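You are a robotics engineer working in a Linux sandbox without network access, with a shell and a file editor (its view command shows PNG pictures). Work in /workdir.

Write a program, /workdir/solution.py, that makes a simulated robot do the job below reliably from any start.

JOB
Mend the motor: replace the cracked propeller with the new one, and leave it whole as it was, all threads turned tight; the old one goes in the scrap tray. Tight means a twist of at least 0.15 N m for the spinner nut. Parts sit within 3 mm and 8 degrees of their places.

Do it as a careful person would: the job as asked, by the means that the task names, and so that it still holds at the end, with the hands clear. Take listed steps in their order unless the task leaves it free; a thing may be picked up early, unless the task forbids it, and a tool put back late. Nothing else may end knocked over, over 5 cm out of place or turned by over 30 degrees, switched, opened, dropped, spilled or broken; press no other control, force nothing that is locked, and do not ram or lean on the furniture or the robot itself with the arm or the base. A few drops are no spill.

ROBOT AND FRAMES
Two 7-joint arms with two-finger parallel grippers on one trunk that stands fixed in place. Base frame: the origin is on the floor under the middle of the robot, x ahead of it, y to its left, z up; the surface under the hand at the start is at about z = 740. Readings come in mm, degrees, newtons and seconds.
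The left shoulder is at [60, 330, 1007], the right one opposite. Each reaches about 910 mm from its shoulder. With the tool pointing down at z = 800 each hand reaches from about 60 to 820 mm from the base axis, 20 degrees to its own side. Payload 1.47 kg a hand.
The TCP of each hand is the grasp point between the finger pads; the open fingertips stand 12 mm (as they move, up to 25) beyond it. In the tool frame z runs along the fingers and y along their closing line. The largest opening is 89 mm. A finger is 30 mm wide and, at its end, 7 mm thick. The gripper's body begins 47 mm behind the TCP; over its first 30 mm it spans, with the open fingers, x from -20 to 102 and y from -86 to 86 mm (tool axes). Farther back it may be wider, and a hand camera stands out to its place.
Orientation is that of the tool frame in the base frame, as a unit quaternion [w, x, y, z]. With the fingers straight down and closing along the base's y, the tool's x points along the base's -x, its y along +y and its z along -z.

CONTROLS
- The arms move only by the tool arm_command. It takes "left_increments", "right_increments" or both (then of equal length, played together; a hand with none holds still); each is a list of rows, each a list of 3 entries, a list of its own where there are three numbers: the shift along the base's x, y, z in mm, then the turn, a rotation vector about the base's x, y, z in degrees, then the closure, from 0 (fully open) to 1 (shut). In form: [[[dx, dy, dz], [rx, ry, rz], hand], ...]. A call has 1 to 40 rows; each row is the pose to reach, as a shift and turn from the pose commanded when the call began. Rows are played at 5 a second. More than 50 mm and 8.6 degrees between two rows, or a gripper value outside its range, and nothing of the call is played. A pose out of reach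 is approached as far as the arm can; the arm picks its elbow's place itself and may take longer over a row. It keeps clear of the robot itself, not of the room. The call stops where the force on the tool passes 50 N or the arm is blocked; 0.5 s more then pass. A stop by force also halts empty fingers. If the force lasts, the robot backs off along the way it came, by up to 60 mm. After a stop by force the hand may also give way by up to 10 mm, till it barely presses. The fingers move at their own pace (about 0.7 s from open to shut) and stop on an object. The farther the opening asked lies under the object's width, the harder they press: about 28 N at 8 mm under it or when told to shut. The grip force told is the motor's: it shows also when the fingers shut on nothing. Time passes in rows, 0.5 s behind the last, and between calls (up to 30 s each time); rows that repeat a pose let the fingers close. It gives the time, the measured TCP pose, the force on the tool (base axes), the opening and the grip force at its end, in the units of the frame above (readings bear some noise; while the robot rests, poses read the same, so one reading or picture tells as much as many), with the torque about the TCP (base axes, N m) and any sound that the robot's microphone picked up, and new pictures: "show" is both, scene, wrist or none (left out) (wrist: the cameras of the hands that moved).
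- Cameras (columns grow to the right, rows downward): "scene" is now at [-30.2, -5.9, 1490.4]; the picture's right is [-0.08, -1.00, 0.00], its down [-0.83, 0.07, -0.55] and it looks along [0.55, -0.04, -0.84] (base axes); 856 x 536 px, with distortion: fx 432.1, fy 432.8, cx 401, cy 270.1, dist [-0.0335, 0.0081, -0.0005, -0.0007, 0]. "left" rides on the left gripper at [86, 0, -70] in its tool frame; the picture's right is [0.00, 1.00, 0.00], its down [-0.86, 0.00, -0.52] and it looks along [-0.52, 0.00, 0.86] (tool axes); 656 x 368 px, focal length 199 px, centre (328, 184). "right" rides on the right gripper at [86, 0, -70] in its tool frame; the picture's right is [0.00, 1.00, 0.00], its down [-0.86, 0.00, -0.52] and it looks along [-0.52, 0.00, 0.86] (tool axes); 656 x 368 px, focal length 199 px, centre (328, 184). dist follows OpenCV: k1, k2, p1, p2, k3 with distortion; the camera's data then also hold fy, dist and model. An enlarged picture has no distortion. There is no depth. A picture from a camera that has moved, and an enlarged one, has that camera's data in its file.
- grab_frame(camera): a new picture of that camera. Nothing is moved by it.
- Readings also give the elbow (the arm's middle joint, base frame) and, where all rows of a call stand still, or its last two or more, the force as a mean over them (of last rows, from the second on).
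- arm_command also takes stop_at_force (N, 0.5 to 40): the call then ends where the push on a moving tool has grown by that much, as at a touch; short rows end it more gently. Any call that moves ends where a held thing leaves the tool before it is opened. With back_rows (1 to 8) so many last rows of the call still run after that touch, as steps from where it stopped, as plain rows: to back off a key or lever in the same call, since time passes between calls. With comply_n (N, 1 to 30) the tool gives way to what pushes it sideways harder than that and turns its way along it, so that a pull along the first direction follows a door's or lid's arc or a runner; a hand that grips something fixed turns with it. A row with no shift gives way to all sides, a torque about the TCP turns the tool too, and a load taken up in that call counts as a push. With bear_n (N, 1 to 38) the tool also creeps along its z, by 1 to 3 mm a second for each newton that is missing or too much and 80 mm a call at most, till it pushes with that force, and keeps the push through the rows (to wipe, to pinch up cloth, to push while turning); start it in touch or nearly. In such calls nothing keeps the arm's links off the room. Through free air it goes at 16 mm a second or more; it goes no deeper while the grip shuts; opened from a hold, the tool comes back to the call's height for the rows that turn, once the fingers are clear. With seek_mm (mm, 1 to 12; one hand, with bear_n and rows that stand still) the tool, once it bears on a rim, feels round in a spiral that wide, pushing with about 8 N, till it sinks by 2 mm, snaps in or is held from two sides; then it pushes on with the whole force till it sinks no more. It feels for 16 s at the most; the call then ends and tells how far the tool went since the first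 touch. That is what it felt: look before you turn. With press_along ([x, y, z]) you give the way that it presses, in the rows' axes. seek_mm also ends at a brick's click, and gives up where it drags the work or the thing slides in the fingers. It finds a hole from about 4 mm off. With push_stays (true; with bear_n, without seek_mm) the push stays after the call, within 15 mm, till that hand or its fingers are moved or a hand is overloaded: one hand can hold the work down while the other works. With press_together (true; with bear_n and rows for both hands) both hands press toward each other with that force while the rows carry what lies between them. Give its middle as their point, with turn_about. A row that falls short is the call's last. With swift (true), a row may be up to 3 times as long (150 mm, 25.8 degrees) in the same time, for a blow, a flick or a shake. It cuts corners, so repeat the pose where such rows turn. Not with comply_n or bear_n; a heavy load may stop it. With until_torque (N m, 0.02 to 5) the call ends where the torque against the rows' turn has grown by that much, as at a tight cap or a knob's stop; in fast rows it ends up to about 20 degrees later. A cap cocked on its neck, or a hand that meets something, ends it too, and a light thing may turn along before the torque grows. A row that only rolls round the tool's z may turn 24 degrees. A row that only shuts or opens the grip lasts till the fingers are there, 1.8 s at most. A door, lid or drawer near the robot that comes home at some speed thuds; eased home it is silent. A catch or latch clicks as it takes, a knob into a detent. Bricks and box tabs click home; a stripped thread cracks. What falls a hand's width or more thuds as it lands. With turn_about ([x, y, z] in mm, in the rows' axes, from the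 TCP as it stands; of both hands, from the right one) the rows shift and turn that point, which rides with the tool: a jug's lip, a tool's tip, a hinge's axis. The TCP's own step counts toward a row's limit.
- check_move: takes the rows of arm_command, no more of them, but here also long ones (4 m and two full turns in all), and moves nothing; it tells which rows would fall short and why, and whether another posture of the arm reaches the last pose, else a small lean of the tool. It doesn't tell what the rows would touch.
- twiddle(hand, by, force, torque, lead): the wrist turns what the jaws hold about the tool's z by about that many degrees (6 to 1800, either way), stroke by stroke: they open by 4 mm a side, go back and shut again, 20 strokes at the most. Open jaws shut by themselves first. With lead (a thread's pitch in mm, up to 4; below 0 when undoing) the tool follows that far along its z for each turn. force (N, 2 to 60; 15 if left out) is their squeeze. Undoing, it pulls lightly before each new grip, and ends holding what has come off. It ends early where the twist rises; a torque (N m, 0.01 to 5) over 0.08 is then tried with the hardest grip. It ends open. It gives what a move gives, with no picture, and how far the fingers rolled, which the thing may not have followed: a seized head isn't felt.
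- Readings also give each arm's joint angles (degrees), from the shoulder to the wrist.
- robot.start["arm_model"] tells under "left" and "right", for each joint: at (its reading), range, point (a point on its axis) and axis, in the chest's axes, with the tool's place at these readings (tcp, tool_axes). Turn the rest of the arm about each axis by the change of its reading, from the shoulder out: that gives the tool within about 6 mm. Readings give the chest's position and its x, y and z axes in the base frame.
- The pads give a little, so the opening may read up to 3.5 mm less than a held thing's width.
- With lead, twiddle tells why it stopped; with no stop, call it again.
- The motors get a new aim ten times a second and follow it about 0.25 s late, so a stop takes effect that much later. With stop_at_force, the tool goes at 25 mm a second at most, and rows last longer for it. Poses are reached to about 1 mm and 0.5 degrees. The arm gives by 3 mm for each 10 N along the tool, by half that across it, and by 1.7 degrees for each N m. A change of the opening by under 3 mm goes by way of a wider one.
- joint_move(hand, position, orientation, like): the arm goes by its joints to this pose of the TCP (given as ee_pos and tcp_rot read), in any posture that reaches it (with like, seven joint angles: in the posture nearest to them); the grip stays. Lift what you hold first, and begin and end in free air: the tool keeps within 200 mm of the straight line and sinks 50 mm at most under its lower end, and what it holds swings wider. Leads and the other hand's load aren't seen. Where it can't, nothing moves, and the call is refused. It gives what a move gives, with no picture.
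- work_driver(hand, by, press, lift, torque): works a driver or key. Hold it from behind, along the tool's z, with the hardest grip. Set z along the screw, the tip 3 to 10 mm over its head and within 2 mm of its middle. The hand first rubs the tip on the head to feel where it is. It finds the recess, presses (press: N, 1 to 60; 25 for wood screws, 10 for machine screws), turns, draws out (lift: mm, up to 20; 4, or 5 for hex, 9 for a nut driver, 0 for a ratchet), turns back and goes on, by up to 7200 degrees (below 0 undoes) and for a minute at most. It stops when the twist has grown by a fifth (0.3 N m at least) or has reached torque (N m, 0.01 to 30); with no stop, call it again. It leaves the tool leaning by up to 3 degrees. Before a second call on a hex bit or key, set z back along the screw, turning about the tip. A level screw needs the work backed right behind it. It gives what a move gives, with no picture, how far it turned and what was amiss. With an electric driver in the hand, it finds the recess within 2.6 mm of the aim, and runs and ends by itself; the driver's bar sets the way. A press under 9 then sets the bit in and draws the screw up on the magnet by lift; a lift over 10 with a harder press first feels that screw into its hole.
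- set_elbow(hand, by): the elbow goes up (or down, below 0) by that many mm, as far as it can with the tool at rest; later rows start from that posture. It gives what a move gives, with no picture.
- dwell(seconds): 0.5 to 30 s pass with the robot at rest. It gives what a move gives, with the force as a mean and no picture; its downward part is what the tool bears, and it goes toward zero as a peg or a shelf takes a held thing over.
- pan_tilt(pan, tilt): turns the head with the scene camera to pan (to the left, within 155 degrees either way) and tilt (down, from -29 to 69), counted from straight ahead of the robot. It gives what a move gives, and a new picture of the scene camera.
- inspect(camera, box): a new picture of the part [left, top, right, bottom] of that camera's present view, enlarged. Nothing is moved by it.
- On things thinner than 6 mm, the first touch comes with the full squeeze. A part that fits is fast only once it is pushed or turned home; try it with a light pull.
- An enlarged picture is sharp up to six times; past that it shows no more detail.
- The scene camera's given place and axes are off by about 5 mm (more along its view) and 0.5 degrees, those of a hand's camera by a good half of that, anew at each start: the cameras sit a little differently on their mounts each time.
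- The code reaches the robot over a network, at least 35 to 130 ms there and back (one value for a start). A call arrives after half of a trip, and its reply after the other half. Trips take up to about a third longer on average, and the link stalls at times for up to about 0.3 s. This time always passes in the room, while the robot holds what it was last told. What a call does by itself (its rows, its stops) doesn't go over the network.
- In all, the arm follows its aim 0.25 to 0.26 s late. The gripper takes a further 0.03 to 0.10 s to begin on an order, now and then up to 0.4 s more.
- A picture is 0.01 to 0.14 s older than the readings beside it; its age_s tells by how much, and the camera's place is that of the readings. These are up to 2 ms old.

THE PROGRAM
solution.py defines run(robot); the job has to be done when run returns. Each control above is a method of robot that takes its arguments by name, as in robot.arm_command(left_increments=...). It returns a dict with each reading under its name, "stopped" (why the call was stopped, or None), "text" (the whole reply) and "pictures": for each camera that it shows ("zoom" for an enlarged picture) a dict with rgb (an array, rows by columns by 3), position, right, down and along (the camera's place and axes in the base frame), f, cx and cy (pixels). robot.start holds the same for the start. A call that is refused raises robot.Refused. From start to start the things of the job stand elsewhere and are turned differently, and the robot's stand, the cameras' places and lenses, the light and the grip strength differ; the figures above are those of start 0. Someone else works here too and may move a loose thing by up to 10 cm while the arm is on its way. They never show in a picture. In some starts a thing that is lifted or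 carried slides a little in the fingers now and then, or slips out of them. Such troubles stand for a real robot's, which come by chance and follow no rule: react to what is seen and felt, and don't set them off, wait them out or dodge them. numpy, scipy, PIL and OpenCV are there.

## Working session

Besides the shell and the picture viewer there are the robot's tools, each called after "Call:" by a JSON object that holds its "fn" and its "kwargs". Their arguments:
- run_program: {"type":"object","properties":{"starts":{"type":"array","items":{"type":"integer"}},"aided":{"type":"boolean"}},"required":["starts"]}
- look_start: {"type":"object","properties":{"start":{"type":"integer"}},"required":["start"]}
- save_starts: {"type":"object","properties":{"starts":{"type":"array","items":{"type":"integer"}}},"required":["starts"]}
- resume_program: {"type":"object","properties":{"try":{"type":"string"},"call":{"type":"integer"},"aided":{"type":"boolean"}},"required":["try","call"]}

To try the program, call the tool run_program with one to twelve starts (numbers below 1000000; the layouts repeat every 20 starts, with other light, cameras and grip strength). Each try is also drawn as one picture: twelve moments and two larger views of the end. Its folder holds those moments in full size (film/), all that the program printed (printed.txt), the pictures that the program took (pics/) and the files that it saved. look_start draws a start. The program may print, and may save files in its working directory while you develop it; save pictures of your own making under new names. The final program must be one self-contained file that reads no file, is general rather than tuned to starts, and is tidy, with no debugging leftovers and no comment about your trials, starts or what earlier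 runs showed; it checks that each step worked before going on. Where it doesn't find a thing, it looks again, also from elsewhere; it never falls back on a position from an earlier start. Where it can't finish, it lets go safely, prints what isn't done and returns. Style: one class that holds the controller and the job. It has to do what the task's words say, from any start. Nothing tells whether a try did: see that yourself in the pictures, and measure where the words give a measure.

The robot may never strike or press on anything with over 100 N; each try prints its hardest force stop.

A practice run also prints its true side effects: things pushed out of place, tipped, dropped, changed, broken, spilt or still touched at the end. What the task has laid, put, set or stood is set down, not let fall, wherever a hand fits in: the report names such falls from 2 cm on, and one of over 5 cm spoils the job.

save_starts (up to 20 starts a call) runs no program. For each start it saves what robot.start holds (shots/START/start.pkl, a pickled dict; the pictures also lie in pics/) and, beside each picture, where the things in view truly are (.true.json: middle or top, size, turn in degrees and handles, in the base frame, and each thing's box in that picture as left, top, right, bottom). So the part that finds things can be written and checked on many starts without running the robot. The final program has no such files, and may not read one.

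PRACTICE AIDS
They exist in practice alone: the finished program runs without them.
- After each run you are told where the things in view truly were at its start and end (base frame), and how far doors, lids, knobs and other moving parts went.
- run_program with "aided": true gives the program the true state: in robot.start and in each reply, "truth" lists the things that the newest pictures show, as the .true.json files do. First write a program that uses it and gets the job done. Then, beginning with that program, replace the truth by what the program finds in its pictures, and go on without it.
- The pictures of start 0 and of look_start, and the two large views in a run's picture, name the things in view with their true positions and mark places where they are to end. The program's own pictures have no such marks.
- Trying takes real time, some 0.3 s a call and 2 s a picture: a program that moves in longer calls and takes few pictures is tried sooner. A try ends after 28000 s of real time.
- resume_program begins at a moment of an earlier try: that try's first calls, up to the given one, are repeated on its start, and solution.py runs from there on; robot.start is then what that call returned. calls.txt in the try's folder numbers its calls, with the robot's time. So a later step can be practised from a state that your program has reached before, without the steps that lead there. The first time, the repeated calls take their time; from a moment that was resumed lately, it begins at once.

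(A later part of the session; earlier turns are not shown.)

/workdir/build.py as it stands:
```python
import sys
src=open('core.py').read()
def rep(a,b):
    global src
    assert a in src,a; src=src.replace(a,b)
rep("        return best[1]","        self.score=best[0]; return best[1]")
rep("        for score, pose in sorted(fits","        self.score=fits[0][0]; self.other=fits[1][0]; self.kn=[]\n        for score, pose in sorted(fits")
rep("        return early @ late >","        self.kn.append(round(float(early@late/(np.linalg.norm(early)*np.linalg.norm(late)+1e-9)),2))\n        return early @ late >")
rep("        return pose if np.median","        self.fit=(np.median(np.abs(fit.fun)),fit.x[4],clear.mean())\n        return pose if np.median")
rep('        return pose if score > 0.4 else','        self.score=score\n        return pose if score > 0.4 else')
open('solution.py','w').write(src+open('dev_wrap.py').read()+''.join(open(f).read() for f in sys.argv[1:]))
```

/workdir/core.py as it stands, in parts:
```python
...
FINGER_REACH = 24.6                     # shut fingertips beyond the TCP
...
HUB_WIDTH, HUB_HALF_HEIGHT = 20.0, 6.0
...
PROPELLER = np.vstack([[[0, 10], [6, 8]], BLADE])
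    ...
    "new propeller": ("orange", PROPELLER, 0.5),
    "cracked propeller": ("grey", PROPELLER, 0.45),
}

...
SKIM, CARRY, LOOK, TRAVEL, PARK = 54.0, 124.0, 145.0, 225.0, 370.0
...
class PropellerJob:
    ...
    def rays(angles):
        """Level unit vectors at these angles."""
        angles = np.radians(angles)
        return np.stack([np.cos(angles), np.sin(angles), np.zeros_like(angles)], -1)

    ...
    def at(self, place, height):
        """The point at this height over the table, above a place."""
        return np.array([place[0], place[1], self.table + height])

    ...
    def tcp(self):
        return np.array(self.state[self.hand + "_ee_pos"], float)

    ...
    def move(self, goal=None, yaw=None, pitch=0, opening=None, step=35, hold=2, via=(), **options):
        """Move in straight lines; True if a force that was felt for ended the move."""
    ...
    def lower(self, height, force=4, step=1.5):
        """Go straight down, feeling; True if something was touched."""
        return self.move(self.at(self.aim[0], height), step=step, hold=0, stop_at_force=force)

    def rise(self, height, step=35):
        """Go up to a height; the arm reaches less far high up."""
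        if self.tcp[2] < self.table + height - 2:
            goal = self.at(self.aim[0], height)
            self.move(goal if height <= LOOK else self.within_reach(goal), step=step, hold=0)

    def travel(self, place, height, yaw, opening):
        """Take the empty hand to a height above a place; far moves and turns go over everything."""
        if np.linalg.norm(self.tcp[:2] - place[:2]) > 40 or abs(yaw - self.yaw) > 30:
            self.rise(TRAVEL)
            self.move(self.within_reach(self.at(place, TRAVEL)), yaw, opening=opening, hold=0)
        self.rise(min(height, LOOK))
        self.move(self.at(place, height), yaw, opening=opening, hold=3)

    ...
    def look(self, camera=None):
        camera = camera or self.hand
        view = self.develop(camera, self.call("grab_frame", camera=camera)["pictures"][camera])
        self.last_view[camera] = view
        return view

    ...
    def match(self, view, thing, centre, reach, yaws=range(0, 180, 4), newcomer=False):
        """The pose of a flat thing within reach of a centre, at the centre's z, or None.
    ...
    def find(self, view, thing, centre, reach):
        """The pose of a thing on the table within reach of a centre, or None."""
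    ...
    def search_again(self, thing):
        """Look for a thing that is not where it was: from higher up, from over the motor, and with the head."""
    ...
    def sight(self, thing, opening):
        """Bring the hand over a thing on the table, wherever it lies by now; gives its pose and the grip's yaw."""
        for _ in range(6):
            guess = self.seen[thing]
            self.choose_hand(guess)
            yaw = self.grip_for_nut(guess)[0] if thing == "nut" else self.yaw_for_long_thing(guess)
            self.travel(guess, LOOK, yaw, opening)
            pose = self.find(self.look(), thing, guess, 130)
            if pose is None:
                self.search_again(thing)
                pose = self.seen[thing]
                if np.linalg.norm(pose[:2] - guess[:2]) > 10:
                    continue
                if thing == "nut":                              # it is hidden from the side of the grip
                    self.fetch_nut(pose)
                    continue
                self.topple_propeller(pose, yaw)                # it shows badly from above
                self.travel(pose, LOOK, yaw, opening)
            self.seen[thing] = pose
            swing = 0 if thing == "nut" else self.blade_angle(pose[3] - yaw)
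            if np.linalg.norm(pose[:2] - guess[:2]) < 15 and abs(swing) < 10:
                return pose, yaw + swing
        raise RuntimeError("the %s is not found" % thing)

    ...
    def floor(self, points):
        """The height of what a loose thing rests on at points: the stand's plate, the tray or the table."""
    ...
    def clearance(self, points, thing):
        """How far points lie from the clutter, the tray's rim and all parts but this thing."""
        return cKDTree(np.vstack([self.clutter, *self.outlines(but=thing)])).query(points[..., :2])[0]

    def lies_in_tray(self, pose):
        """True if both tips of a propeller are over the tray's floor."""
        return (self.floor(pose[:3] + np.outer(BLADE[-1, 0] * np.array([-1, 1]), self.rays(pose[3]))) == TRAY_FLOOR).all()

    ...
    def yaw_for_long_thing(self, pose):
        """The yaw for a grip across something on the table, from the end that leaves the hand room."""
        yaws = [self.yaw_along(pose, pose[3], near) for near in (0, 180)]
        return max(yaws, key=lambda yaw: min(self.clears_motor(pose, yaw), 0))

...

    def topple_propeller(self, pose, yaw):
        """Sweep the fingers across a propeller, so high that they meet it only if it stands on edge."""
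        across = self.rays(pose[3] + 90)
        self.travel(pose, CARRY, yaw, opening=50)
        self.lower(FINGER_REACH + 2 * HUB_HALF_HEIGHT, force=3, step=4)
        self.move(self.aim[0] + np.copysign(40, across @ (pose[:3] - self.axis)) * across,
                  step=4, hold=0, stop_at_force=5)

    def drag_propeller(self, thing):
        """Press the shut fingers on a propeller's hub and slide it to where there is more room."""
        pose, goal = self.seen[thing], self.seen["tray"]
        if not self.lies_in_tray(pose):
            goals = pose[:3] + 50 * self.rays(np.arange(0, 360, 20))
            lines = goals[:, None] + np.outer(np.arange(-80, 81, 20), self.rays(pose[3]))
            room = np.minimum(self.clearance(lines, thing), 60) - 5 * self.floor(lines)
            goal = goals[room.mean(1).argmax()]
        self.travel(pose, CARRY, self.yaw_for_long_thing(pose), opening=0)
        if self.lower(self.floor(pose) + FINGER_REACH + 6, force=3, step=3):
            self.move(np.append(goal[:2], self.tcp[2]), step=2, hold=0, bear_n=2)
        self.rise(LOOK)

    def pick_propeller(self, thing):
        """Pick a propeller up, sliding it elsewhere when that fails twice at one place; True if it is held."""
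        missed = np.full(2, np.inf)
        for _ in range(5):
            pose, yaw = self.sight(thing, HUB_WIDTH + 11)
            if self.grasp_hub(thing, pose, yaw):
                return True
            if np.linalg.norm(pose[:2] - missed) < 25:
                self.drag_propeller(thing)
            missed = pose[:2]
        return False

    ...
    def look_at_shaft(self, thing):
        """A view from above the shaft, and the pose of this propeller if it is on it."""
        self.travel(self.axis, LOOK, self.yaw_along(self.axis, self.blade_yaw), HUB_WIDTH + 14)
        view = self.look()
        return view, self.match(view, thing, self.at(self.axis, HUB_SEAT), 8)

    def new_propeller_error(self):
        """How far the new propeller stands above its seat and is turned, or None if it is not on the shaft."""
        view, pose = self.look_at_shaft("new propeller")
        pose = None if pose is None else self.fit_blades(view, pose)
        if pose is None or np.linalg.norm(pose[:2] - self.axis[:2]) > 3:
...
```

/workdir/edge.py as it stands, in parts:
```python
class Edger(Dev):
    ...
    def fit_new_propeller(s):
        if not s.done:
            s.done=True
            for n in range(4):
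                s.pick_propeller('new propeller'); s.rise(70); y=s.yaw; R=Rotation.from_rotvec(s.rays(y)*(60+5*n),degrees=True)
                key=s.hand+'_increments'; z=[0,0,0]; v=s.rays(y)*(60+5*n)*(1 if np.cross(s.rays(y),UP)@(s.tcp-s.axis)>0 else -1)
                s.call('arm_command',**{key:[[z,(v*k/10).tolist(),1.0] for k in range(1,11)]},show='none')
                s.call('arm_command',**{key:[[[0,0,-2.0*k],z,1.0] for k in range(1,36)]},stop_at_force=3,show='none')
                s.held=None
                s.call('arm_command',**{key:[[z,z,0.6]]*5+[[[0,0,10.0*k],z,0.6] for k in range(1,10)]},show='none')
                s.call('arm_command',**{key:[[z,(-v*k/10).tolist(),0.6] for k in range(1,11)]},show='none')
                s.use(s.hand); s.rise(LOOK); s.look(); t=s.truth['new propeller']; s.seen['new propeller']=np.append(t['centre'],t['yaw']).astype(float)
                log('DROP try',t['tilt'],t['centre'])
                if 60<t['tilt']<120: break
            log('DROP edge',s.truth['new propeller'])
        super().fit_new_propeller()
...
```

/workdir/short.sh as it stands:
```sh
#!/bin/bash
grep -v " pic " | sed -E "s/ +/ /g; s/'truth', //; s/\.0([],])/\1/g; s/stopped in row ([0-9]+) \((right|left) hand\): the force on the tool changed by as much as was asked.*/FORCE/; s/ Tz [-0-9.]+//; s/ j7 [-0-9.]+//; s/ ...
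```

```bash
cd /workdir && python3 - <<'EOF'
src=open('core.py').read()
def rep(a,b,n=1):
    global src
    assert src.count(a)==n,(src.count(a),a); src=src.replace(a,b)
rep('''    "cracked propeller": ("grey", PROPELLER, 0.45),
''','''    "new propeller on edge": ("orange", np.array([[0, 5], [10, 5], [12, 2.5], [88, 1.5]]), 0.5),
    "cracked propeller": ("grey", PROPELLER, 0.45),
''')
rep('''            pose = self.find(self.look(), thing, guess, 130)
            if pose is None:
                self.search_again(thing)
''','''            view = self.look()
            pose = self.find(view, thing, guess, 130)
            if pose is None:
                if thing == "new propeller" and self.topple_new_propeller(view):
                    continue
                self.search_again(thing)
''')
rep('''                self.topple_propeller(pose, yaw)                # it shows badly from above
''','')
a=src.index('    def topple_propeller('); b=src.index('    def drag_propeller(')
src=src[:a]+'''    def topple_new_propeller(self, view):
        """If a view shows the new propeller standing on edge, push it over, away from the motor; True if so."""
        pose = self.match(view, "new propeller on edge", self.at(self.tcp, HUB_WIDTH / 2), 130)
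        if pose is None:
            return False
        self.seen["new propeller"], across = pose, self.rays(pose[3] + 90)
        self.travel(pose, CARRY, self.yaw_for_long_thing(pose), opening=36)
        if not self.lower(FINGER_REACH + 2 * HUB_HALF_HEIGHT + 1, force=3, step=4):
            push = np.copysign(32, across @ (pose[:3] - self.axis)) * across
            self.move(self.aim[0] + push, step=4, hold=0, stop_at_force=5)
        return True

'''+src[b:]
open('core.py','w').write(src)
EOF
cat >> edge.py <<'EOF'
EOF
sed -i 's/for n in range(4):/for n in range(7):/; s/(60+5\*n)/(60+3*(n%3))/g' edge.py; python3 build.py edge.py; sed -n '/def sight/,/is not found/p' core.py
```

```text
    def sight(self, thing, opening):
        """Bring the hand over a thing on the table, wherever it lies by now; gives its pose and the grip's yaw."""
        for _ in range(6):
            guess = self.seen[thing]
            self.choose_hand(guess)
            yaw = self.grip_for_nut(guess)[0] if thing == "nut" else self.yaw_for_long_thing(guess)
            self.travel(guess, LOOK, yaw, opening)
            view = self.look()
            pose = self.find(view, thing, guess, 130)
            if pose is None:
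                if thing == "new propeller" and self.topple_new_propeller(view):
                    continue
                self.search_again(thing)
                pose = self.seen[thing]
                if np.linalg.norm(pose[:2] - guess[:2]) > 10:
                    continue
                if thing == "nut":                              # it is hidden from the side of the grip
                    self.fetch_nut(pose)
                    continue
                self.travel(pose, LOOK, yaw, opening)
            self.seen[thing] = pose
            swing = 0 if thing == "nut" else self.blade_angle(pose[3] - yaw)
            if np.linalg.norm(pose[:2] - guess[:2]) < 15 and abs(swing) < 10:
                return pose, yaw + swing
        raise RuntimeError("the %s is not found" % thing)
```

Call:
{"fn": "run_program", "kwargs": {"starts": [281,301,321], "aided": true}}

```text
start 281: the program ran to its end; ended at 266 s after 135 calls; force stops 0; side effects: none; picture: runs/033_start281/film.png
truly, at the start (base frame, mm): new propeller middle [476.0, 55.0, 746.0], turned 24.0 degrees; spinner nut middle [465.0, -70.0, 822.0], turned -90.0 degrees; cracked propeller middle [465.0, -70.0, 800.0], turned -90.0 degrees; scrap top [435.0, -245.0, 744.0], turned -90.0 degrees; plywood rib middle [480.0, -409.0, 763.0], turned -90.0 degrees; plywood rib middle [480.0, -435.0, 763.0], turned -90.0 degrees; end rib middle [480.0, -461.0, 763.0], turned -90.0 degrees; scrap tray middle [435.0, -245.0, 752.0], turned -90.0 degrees; plywood rib middle [480.0, -487.0, 763.0], turned -90.0 degrees; plywood rib middle [480.0, -513.0, 763.0], turned -90.0 degrees; plywood rib middle [480.0, -539.0, 763.0], turned -90.0 degrees; end rib middle [480.0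, -565.0, 763.0], turned -90.0 degrees; leaflet middle [730.0, -180.0, 873.0], turned -76.0 degrees; plywood rib middle [480.0, -591.0, 763.0], turned -90.0 degrees; servo wheel middle [435.0, 300.0, 745.0], turned -90.0 degrees; gear cover middle [520.0, 285.0, 751.0], turned -90.0 degrees
truly, at the end (base frame, mm): 
Setback: the new propeller is not found

start 301: the program ran to its end; ended at 532 s after 346 calls; force stops 0; side effects: none; picture: runs/033_start301/film.png
truly, at the start (base frame, mm): new propeller middle [476.0, 55.0, 746.0], turned 24.0 degrees; spinner nut middle [465.0, -70.0, 822.0], turned -90.0 degrees; cracked propeller middle [465.0, -70.0, 800.0], turned -90.0 degrees; scrap top [435.0, -245.0, 744.0], turned -90.0 degrees; gear cover middle [520.0, 285.0, 751.0], turned -90.0 degrees; servo wheel middle [435.0, 300.0, 745.0], turned -90.0 degrees; scrap tray middle [435.0, -245.0, 752.0], turned -90.0 degrees; plywood rib middle [480.0, -409.0, 763.0], turned -90.0 degrees; plywood rib middle [480.0, -435.0, 763.0], turned -90.0 degrees; end rib middle [480.0, -461.0, 763.0], turned -90.0 degrees; plywood rib middle [480.0, -487.0, 763.0], turned -90.0 degrees; leaflet middle [730.0, -180.0, 873.0], turned -76.0 degrees; plywood rib middle [480.0, -513.0, 763.0], turned -90.0 degrees
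truly, at the end (base frame, mm): new propeller middle [366.0, -70.0, 746.0], turned -94.0 degrees; spinner nut middle [465.0, -70.0, 822.0], turned -90.0 degrees; cracked propeller middle [465.0, -70.0, 800.0], turned -97.0 degrees; scrap top [435.0, -245.0, 744.0], turned -90.0 degrees; scrap tray middle [435.0, -245.0, 752.0], turned -90.0 degrees; plywood rib middle [480.0, -409.0, 763.0], turned -90.0 degrees; plywood rib middle [480.0, -435.0, 763.0], turned -90.0 degrees; leaflet middle [755.0, -169.0, 873.0], turned -82.0 degrees; servo wheel middle [435.0, 300.0, 745.0], turned -90.0 degrees; gear cover middle [520.0, 285.0, 751.0], turned -90.0 degrees; end rib middle [480.0, -461.0, 763.0], turned -90.0 degrees; plywood rib middle [480.0, -487.0, 763.0], turned -90.0 degrees

start 321: the program ran to its end; ended at 394 s after 204 calls; force stops 0; side effects: none; picture: runs/033_start321/film.png
truly, at the start (base frame, mm): new propeller middle [476.0, 55.0, 746.0], turned 24.0 degrees; spinner nut middle [465.0, -70.0, 822.0], turned -90.0 degrees; cracked propeller middle [465.0, -70.0, 800.0], turned -90.0 degrees; scrap top [435.0, -245.0, 744.0], turned -90.0 degrees; plywood rib middle [480.0, -409.0, 763.0], turned -90.0 degrees; plywood rib middle [480.0, -435.0, 763.0], turned -90.0 degrees; scrap tray middle [435.0, -245.0, 752.0], turned -90.0 degrees; end rib middle [480.0, -461.0, 763.0], turned -90.0 degrees; plywood rib middle [480.0, -487.0, 763.0], turned -90.0 degrees; plywood rib middle [480.0, -513.0, 763.0], turned -90.0 degrees; plywood rib middle [480.0, -539.0, 763.0], turned -90.0 degrees; end rib middle [480.0, -565.0, 763.0], turned -90.0 degrees; plywood rib middle [480.0, -591.0, 763.0], turned -90.0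 degrees; leaflet middle [730.0, -180.0, 873.0], turned -76.0 degrees; servo wheel middle [435.0, 300.0, 745.0], turned -90.0 degrees; gear cover middle [520.0, 285.0, 751.0], turned -90.0 degrees
truly, at the end (base frame, mm): new propeller middle [385.0, -10.0, 746.0], turned -89.0 degrees; spinner nut middle [465.0, -70.0, 822.0], turned -90.0 degrees; cracked propeller middle [465.0, -70.0, 800.0], turned -90.0 degrees; scrap top [435.0, -245.0, 744.0], turned -90.0 degrees; scrap tray middle [435.0, -245.0, 752.0], turned -90.0 degrees; servo wheel middle [435.0, 300.0, 745.0], turned -90.0 degrees; gear cover middle [520.0, 286.0, 751.0], turned -90.0 degrees; plywood rib middle [480.0, -591.0, 763.0], turned -90.0 degrees; end rib middle [480.0, -565.0, 763.0], turned -90.0 degrees; plywood rib middle [480.0, -539.0, 763.0], turned -90.0 degrees; plywood rib middle [480.0, -513.0, 763.0], turned -90.0 degrees; plywood rib middle [480.0, -487.0, 763.0], turned -90.0 degrees; leaflet middle [730.0, -180.0, 873.0], turned -76.0 degrees; end rib middle [480.0, -461.0, 763.0], turned -90.0 degrees; plywood rib middle [480.0, -435.0, 763.0], turned -90.0 degrees; plywood rib middle [480.0, -409.0, 763.0], turned -90.0 degrees
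Setback: the new propeller is not found
Setback: the new propeller is not found
Setback: the new propeller slipped out of the fingers
```

```bash
cd /workdir && for s in 281 321; do echo == $s; grep "DROP try" runs/033_start$s/log.txt | tr '\n' ' '; echo; awk '/DROP edge/{f=1} f' runs/033_start$s/log.txt | grep -E "SEE|PRINT|stop_at_force': (3|5)" | ./short.sh 120 | uniq -c | head -22; done
```

```text
== 281
DROP try 95 [486.0, 32.0, 751.0] 
      2  SEE match new propeller None 0.50 ([486, 32, 751], 22, 95) 
      1  SEE match new propeller on edge [485. 31.3 749.39 20. ] 0.69 
      1 #55 mv {sf: 3} r 98.6 [486.3 32.4 777.4] y-159.9 [ 0.1 -0.1] F [-0.6, 0.2, 0] o 35.7 0.1 
      1 #56 mv {sf: 5} r 100.8 [474.8 62.6 777. ] y-159.9 [ 0.1 -0.1] F [0.8, -0.7, -0.2] o 35.7 0.1 
      1  SEE match new propeller None 0.50 ([479, 51, 751], 20, 95) 
      1  SEE match new propeller on edge [477.6 51.2 749.39 20. ] 0.73 
      1 #61 mv {sf: 3} r 112.3 [478.1 52.3 778. ] y-160.0 [-0.2 0.2] F [0, -1, -0.2] o 35.8 0.0 
      1 #62 mv {sf: 5} r 114.7 [467.3 81.9 777.8] y-160.0 [-0.2 0.2] F [-0.6, 0.5, 1.4] o 35.8 0.1 
      1  SEE match new propeller None 0.50 ([473, 71, 751], 20, 95) 
      1  SEE match new propeller on edge [471.3 71. 749.39 20. ] 0.73 
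      1 #67 mv {sf: 3} r 125.9 [471.1 70.9 775.4] y-160.0 [ 0.1 -0. ] F [0.5, -0.5, 0.2] o 35.8 0.0 
      1 #68 mv {sf: 5} r 128.3 [459.9 101.1 775.4] y-160.0 [ 0.1 -0. ] F [0, -0.6, 0.8] o 35.8 0.0 
      1  SEE match new propeller None 0.50 ([466, 90, 751], 20, 95) 
      1  SEE match new propeller on edge [461.3 89. 749.39 20. ] 0.73 
      1 #73 mv {sf: 3} r 139.2 [462. 88.7 774.8] y-160.0 [0.1 0.1] F [-0.2, 0.4, 0.2] o 36.1 0.1 
      1 #74 mv {sf: 5} r 141.6 [450.8 119. 775.6] y-160.0 [0.1 0.1] F [0.4, 0.5, -0.4] o 36.1 0.1 
      1  SEE match new propeller None 0.50 ([459, 109, 751], 20, 95) 
      1  SEE match new propeller on edge [457.9 108.9 749.39 20. ] 0.70 
      1 #79 mv {sf: 3} r 152.9 [458.8 107.9 774.6] y-160.0 [-0.2 -0.1] F [-0.2, -0.3, 0.8] o 36.0 0.2 
      1 #80 mv {sf: 5} r 155.3 [447.2 137.9 775.4] y-160.0 [-0.3 0.1] F [0.4, 0.4, 0.1] o 36.0 0.0 
      1  SEE match new propeller None 0.50 ([452, 127, 751], 20, 95) 
      1  SEE match new propeller on edge [451. 127.2 749.39 20. ] 0.72 
== 321
DROP try 85 [486.0, 38.0, 751.0] 
      2  SEE match new propeller None 0.50 ([486, 38, 751], 21, 85) 
      1  SEE match new propeller on edge [487.6 39.1 749.54 20. ] 0.73 
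      1 #53 mv {sf: 3} r 97.6 [488.3 39.1 775.8] y-160.0 [-0.1 0. ] F [0, 0.6, -0.5] o 35.6 0.1 
      1 #54 mv {sf: 5} r 100.0 [477.3 69.1 776.8] y-160.0 [-0.1 0. ] F [0.7, -0.3, 0.2] o 35.6 0.0 
      1  SEE match new propeller None 0.50 ([478, 57, 751], 20, 95) 
      1  SEE match new propeller on edge [477.2 56.8 749.54 20. ] 0.70 
      1 #59 mv {sf: 3} r 111.2 [477.3 56.9 776.8] y-160.0 [0. 0.1] F [1.5, -0.5, -0.5] o 35.5 0.1 
      1 #60 mv {sf: 5} r 113.6 [466.2 86.8 777. ] y-160.0 [0. 0.1] F [0.7, 0.1, -0.6] o 35.5 0.0 
      1  SEE match new propeller None 0.50 ([472, 76, 751], 20, 95) 
      1  SEE match new propeller on edge [467.5 74.6 749.54 20. ] 0.69 
      1 #65 mv {sf: 3} r 125.3 [467.1 74.4 777.5] y-159.9 [-0. -0.1] F [-0.2, 0, -0.8] o 35.5 0.1 
      1 #66 mv {sf: 5} r 127.7 [455.9 104.7 777.3] y-159.9 [-0. -0.1] F [-0.3, -0.2, 0.5] o 35.5 0.2 
      1  SEE match new propeller None 0.50 ([465, 95, 751], 20, 95) 
      1  SEE match new propeller on edge [463.9 94.6 749.54 20. ] 0.70 
      1 #71 mv {sf: 3} r 139.2 [464.7 94.7 776.6] y-160.2 [-0. -0.1] F [0, -0.5, -0.5] o 35.6 0.1 
      1 #72 mv {sf: 5} r 141.6 [453.6 124.9 777. ] y-160.3 [-0. -0.1] F [-0.2, -0.6, 0.3] o 35.6 0.0 
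      1  SEE match new propeller None 0.50 ([458, 113, 751], 20, 95) 
      1  SEE match new propeller on edge [457.7 113.7 749.54 20. ] 0.68 
      1 #77 mv {sf: 3} r 153.1 [458.7 113.5 777.1] y-160.0 [0. 0.] F [-0.3, 0.1, 0.7] o 35.5 0.1 
      1 #78 mv {sf: 5} r 155.6 [447.8 143.3 776.8] y-160.0 [0. 0.] F [0.1, -0.5, 0] o 35.5 0.0 
      1  SEE match new propeller None 0.50 ([452, 132, 751], 20, 95) 
      1  SEE match new propeller on edge [450.2 131.6 749.54 20. ] 0.69 
```

```bash
cd /workdir && python3 - <<'EOF'
src=open('core.py').read()
a=src.index('    def topple_new_propeller('); b=src.index('    def pick_propeller(')
src=src[:a]+'''    def drag(self, pose, goal):
        """Press the shut fingers on a propeller at a place and draw them to a goal."""
        self.travel(pose, CARRY, self.yaw_for_long_thing(pose), opening=0)
        if self.lower(self.floor(pose) + FINGER_REACH + 6, force=3, step=3):
            self.move(np.append(goal[:2], self.tcp[2]), step=2, hold=0, bear_n=2)
        self.rise(LOOK)

    def topple_new_propeller(self, view):
        """If a view shows the new propeller standing on edge, draw it over by its hub's rim; True if so."""
        pose = self.match(view, "new propeller on edge", self.at(self.tcp, HUB_WIDTH / 2), 130)
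        if pose is not None:
            across = self.rays(pose[3] + 90)
            away = np.append(np.sign(across @ (pose[:3] - self.axis)) * across, 0)
            self.seen["new propeller"] = pose
            self.drag(pose + 10 * away, pose + 35 * away)
        return pose is not None

    def roomier_place(self, thing):
        """A place near a propeller at which it would lie more freely."""
        pose = self.seen[thing]
        if self.lies_in_tray(pose):
            return self.seen["tray"]
        places = pose[:3] + 50 * self.rays(np.arange(0, 360, 20))
        lines = places[:, None] + np.outer(np.arange(-80, 81, 20), self.rays(pose[3]))
        room = np.minimum(self.clearance(lines, thing), 60) - 5 * self.floor(lines)
        return places[room.mean(1).argmax()]

'''+src[b:]
a="                self.drag_propeller(thing)\n"
assert src.count(a)==1
src=src.replace(a,"                self.drag(self.seen[thing], self.roomier_place(thing))\n")
open('core.py','w').write(src)
EOF
sed -i 's/for n in range(7):/for n in range(2):/' edge.py; python3 build.py edge.py
```

```text
(no output)
```

Call:
{"fn": "run_program", "kwargs": {"starts": [281,321,341], "aided": true}}

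```text
start 281: the program ran to its end; ended at 284 s after 166 calls; force stops 0; side effects: none; picture: runs/034_start281/film.png
truly, at the start (base frame, mm): new propeller middle [476.0, 55.0, 746.0], turned 24.0 degrees; spinner nut middle [465.0, -70.0, 822.0], turned -90.0 degrees; cracked propeller middle [465.0, -70.0, 800.0], turned -90.0 degrees; scrap top [435.0, -245.0, 744.0], turned -90.0 degrees; plywood rib middle [480.0, -409.0, 763.0], turned -90.0 degrees; plywood rib middle [480.0, -435.0, 763.0], turned -90.0 degrees; end rib middle [480.0, -461.0, 763.0], turned -90.0 degrees; scrap tray middle [435.0, -245.0, 752.0], turned -90.0 degrees; plywood rib middle [480.0, -487.0, 763.0], turned -90.0 degrees; plywood rib middle [480.0, -513.0, 763.0], turned -90.0 degrees; plywood rib middle [480.0, -539.0, 763.0], turned -90.0 degrees; end rib middle [480.0, -565.0, 763.0], turned -90.0 degrees; leaflet middle [730.0, -180.0, 873.0], turned -76.0 degrees; plywood rib middle [480.0, -591.0, 763.0], turned -90.0 degrees; servo wheel middle [435.0, 300.0, 745.0], turned -90.0 degrees; gear cover middle [520.0, 285.0, 751.0], turned -90.0 degrees
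truly, at the end (base frame, mm): new propeller middle [496.0, 11.0, 749.0], turned 2.0 degrees; spinner nut middle [465.0, -70.0, 822.0], turned -90.0 degrees; cracked propeller middle [465.0, -70.0, 800.0], turned -90.0 degrees; scrap top [435.0, -245.0, 744.0], turned -90.0 degrees; scrap tray middle [435.0, -245.0, 752.0], turned -90.0 degrees; plywood rib middle [480.0, -409.0, 763.0], turned -90.0 degrees; leaflet middle [730.0, -180.0, 873.0], turned -76.0 degrees; plywood rib middle [480.0, -435.0, 763.0], turned -90.0 degrees; servo wheel middle [435.0, 300.0, 745.0], turned -90.0 degrees; gear cover middle [520.0, 285.0, 751.0], turned -90.0 degrees; end rib middle [480.0, -461.0, 763.0], turned -90.0 degrees; plywood rib middle [480.0, -487.0, 763.0], turned -90.0 degrees

start 321: the program ran to its end; ended at 166 s after 96 calls; force stops 0; side effects: none; picture: runs/034_start321/film.png
truly, at the start (base frame, mm): new propeller middle [476.0, 55.0, 746.0], turned 24.0 degrees; spinner nut middle [465.0, -70.0, 822.0], turned -90.0 degrees; cracked propeller middle [465.0, -70.0, 800.0], turned -90.0 degrees; scrap top [435.0, -245.0, 744.0], turned -90.0 degrees; plywood rib middle [480.0, -409.0, 763.0], turned -90.0 degrees; plywood rib middle [480.0, -435.0, 763.0], turned -90.0 degrees; scrap tray middle [435.0, -245.0, 752.0], turned -90.0 degrees; end rib middle [480.0, -461.0, 763.0], turned -90.0 degrees; plywood rib middle [480.0, -487.0, 763.0], turned -90.0 degrees; plywood rib middle [480.0, -513.0, 763.0], turned -90.0 degrees; plywood rib middle [480.0, -539.0, 763.0], turned -90.0 degrees; end rib middle [480.0, -565.0, 763.0], turned -90.0 degrees; plywood rib middle [480.0, -591.0, 763.0], turned -90.0 degrees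; leaflet middle [730.0, -180.0, 873.0], turned -76.0 degrees; servo wheel middle [435.0, 300.0, 745.0], turned -90.0 degrees; gear cover middle [520.0, 285.0, 751.0], turned -90.0 degrees
truly, at the end (base frame, mm): new propeller middle [365.0, -69.0, 746.0], turned -89.0 degrees; spinner nut middle [465.0, -70.0, 822.0], turned -90.0 degrees; cracked propeller middle [465.0, -70.0, 800.0], turned -90.0 degrees; scrap top [435.0, -245.0, 744.0], turned -90.0 degrees; scrap tray middle [435.0, -245.0, 752.0], turned -90.0 degrees; plywood rib middle [480.0, -409.0, 763.0], turned -90.0 degrees; leaflet middle [730.0, -180.0, 873.0], turned -76.0 degrees; plywood rib middle [480.0, -435.0, 763.0], turned -90.0 degrees; servo wheel middle [435.0, 300.0, 745.0], turned -90.0 degrees; gear cover middle [520.0, 285.0, 751.0], turned -90.0 degrees; end rib middle [480.0, -461.0, 763.0], turned -90.0 degrees; plywood rib middle [480.0, -487.0, 763.0], turned -90.0 degrees

start 341: the program ran to its end; ended at 197 s after 112 calls; force stops 0; side effects: none; picture: runs/034_start341/film.png
truly, at the start (base frame, mm): new propeller middle [476.0, 55.0, 746.0], turned 24.0 degrees; spinner nut middle [465.0, -70.0, 822.0], turned -90.0 degrees; cracked propeller middle [465.0, -70.0, 800.0], turned -90.0 degrees; scrap top [435.0, -245.0, 744.0], turned -90.0 degrees; plywood rib middle [480.0, -409.0, 763.0], turned -90.0 degrees; plywood rib middle [480.0, -435.0, 763.0], turned -90.0 degrees; end rib middle [480.0, -461.0, 763.0], turned -90.0 degrees; plywood rib middle [480.0, -487.0, 763.0], turned -90.0 degrees; plywood rib middle [480.0, -513.0, 763.0], turned -90.0 degrees; scrap tray middle [435.0, -245.0, 752.0], turned -90.0 degrees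; plywood rib middle [480.0, -539.0, 763.0], turned -90.0 degrees; end rib middle [480.0, -565.0, 763.0], turned -90.0 degrees; plywood rib middle [480.0, -591.0, 763.0], turned -90.0 degrees; leaflet middle [730.0, -180.0, 873.0], turned -76.0 degrees; servo wheel middle [435.0, 300.0, 745.0], turned -90.0 degrees; gear cover middle [520.0, 285.0, 751.0], turned -90.0 degrees
truly, at the end (base frame, mm): new propeller middle [404.0, 41.0, 746.0], turned 79.0 degrees; spinner nut middle [465.0, -70.0, 822.0], turned -90.0 degrees; cracked propeller middle [465.0, -71.0, 800.0], turned 17.0 degrees; scrap top [435.0, -245.0, 744.0], turned -90.0 degrees; servo wheel middle [435.0, 300.0, 745.0], turned -90.0 degrees; gear cover middle [520.0, 285.0, 751.0], turned -90.0 degrees; scrap tray middle [435.0, -245.0, 752.0], turned -90.0 degrees; leaflet middle [730.0, -180.0, 873.0], turned -76.0 degrees
```

```bash
cd /workdir && for s in 281 321 341; do echo == $s; grep "DROP try" runs/034_start$s/log.txt | tr '\n' ' '; echo; awk '/DROP edge/{f=1} f' runs/034_start$s/log.txt | grep -E "SEE|PRINT|stop_at_force': 3|bear_n" | ./short.sh 110 | uniq -c | head -26; done
```

```text
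== 281
DROP try 0 [490.0, 20.0, 746.0] DROP try 22 [498.0, 0.0, 759.0] 
      1  SEE match new propeller None 0.50 ([498, 0, 759], 18, 22) 
      1  SEE match new propeller [499.5 0. 746.09 20. ] 0.72 ([498, 0, 759], 18, 22) ERR [ 1.5 0. -12.9] 2.0
      1  SEE hub new propeller [497.81 -2.69 756.09 20. ] 0.58 ([498, 0, 759], 18, 22) ERR [-0.2 -2.7 -2.9] 2.0
      1  SEE hub new propeller [505.76 0.87 766.09 20. ] 0.46 ([498, 0, 759], 18, 22) ERR [7.8 0.9 7.1] 2.0
      1  SEE match new propeller [496.76 -3.63 746.09 16. ] 0.72 ([499, -2, 759], 17, 25) ERR [ -2.2 -1.6 -12.9] -1.0
      1  SEE hub new propeller [498.8 -4.72 756.09 16. ] 0.55 ([499, -2, 759], 17, 25) ERR [-0.2 -2.7 -2.9] -1.0
      1  SEE hub new propeller [499.8 -4.47 756.09 16. ] 0.47 ([499, -2, 759], 17, 25) ERR [ 0.8 -2.5 -2.9] -1.0
      1 #115 mv {sf: 3} r 174.9 [498.1 -4.3 792.4] y-163.8 [ 0.1 -0.1] F [-0.1, -0.2, 0.2] o 0.2 20.7 ["FORCE
      1 #116 mv {'bear_n': 2} r 180.5 [491.3 44.2 774.4] y-163.8 [ 0.1 -0. ] F [-0.2, -0.2, 0.7] o 0.2 19.9 
      1  SEE match new propeller [495.3 9.03 746.09 4. ] 0.78 ([496, 10, 750], 2, 26) ERR [-0.7 -1. -3.9] 2.0
      1  SEE match new propeller [498.3 10.53 746.09 0. ] 0.78 ([496, 10, 750], 2, 26) ERR [ 2.3 0.5 -3.9] -2.0
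      1  SEE hub new propeller None 0.21 ([496, 10, 750], 2, 26) 
      1 #133 mv {sf: 3} r 211.4 [498. 10.2 782.9] y0.1 [-0.1 0.2] F [0.5, -0.4, 0.1] o 0.0 22.5 ["FORCE
      1 #134 mv {'bear_n': 2} r 217.2 [489.2 60.1 764.4] y0.0 [-0.1 0.1] F [-0.1, -1.2, 2.7] o 0.0 22.4 
      1  SEE match new propeller [496.8 10.53 746.09 0. ] 0.79 ([496, 11, 750], 2, 25) ERR [ 0.8 -0.5 -3.9] -2.0
      1  SEE hub new propeller None 0.26 ([496, 11, 750], 2, 25) 
      1 #146 mv {sf: 3} r 237.8 [497.1 11.4 782.3] y0.0 [0.1 0. ] F [1.1, -0.2, 1.5] o 0.2 22.7 ["FORCE
      1 #147 mv {'bear_n': 2} r 243.4 [489. 59.4 764.4] y0.0 [0. 0.] F [-0.6, -0.3, 3] o 0.2 22.7 
      1  SEE match new propeller [496.8 10.53 746.09 0. ] 0.79 ([496, 11, 750], 2, 25) ERR [ 0.8 -0.5 -3.9] -2.0
      1  SEE hub new propeller None 0.22 ([496, 11, 750], 2, 25) 
      1 #159 mv {sf: 3} r 264.4 [497.6 10.8 782.8] y0.0 [ 0.2 -0.1] F [0, 0, 0.6] o 0.0 22.5 ["FORCE
      1 #160 mv {'bear_n': 2} r 270.0 [488.8 60. 764.6] y0.0 [ 0.1 -0.1] F [0.8, -1.6, 3] o 0.0 22.8 
      1 PRINT picked False
== 321
DROP try 0 [490.0, 23.0, 746.0] DROP try 95 [530.0, -22.0, 751.0] 
      2  SEE match new propeller None 0.50 ([530, -22, 751], -95, 95) 
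      1  SEE match new propeller on edge [529.7 -22.5 749.42 84. ] 0.76 
      1 #74 mv {sf: 3} r 128.1 [540.4 -23. 777.9] y-96.0 [-0.2 -0. ] F [1, 1, -0.8] o 0.0 23.0 ["FORCE
      1 #75 mv {'bear_n': 2} r 131.2 [563.6 -26.7 773.3] y-96.0 [-0.2 -0. ] F [-0.2, -0.6, 0.3] o 0.0 22.1 
      1  SEE match new propeller [541.7 -25.5 745.42 76. ] 0.93 ([542, -25, 746], -103, 0) ERR [-0.3 -0.5 -0.6] -1.0
      1  SEE hub new propeller [541.95 -25.75 745.42 76. ] 0.56 ([542, -25, 746], -103, 0) ERR [-0. -0.8 -0.6] -1.0
      1  SEE hub new propeller [541.45 -25.75 745.42 76. ] 0.60 ([542, -25, 746], -103, 0) ERR [-0.5 -0.8 -0.6] -1.0
      1 PRINT picked True
== 341
DROP try 0 [488.0, 27.0, 746.0] DROP try 85 [495.0, 12.0, 751.0] 
      2  SEE match new propeller None 0.50 ([495, 12, 751], 4, 85) 
      1  SEE match new propeller on edge [500.1 11.2 749.89 4. ] 0.61 
      1 #77 mv {sf: 3} r 134.8 [499.5 22.5 776.4] y4.1 [-0.2 -0.1] F [0.2, 0.3, 0.5] o 0.0 22.7 ["FORCE
      1 #78 mv {'bear_n': 2} r 137.8 [497.6 46. 771.3] y4.1 [-0.2 -0.1] F [0.1, 0.1, -0.8] o 0.0 23.3 
      1  SEE match new propeller [494.1 23.2 745.89 12. ] 0.92 ([493, 23, 746], 11, 180) ERR [ 1.1 0.2 -0.1] 1.0
      1  SEE hub new propeller None 0.29 ([493, 23, 746], 11, 180) 
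      1  SEE match new propeller [491.1 21.7 745.89 12. ] 0.92 ([493, 23, 746], 11, 180) ERR [-1.9 -1.3 -0.1] 1.0
      1  SEE hub new propeller [492.35 22.45 745.89 12. ] 0.67 ([493, 23, 746], 11, 180) ERR [-0.6 -0.6 -0.1] 1.0
      1  SEE hub new propeller [492.35 22.45 745.89 12. ] 0.61 ([493, 23, 746], 11, 180) ERR [-0.6 -0.6 -0.1] 1.0
      1 PRINT picked True
```

```bash
cd /workdir && cp core.py tmp/core_v6.py && sed -i "s/^PLAN=.*/PLAN={'nut':2,'slide':1}; PROB=0.7; LOW=780/" drops.py && python3 build.py drops.py
```

```text
(no output)
```

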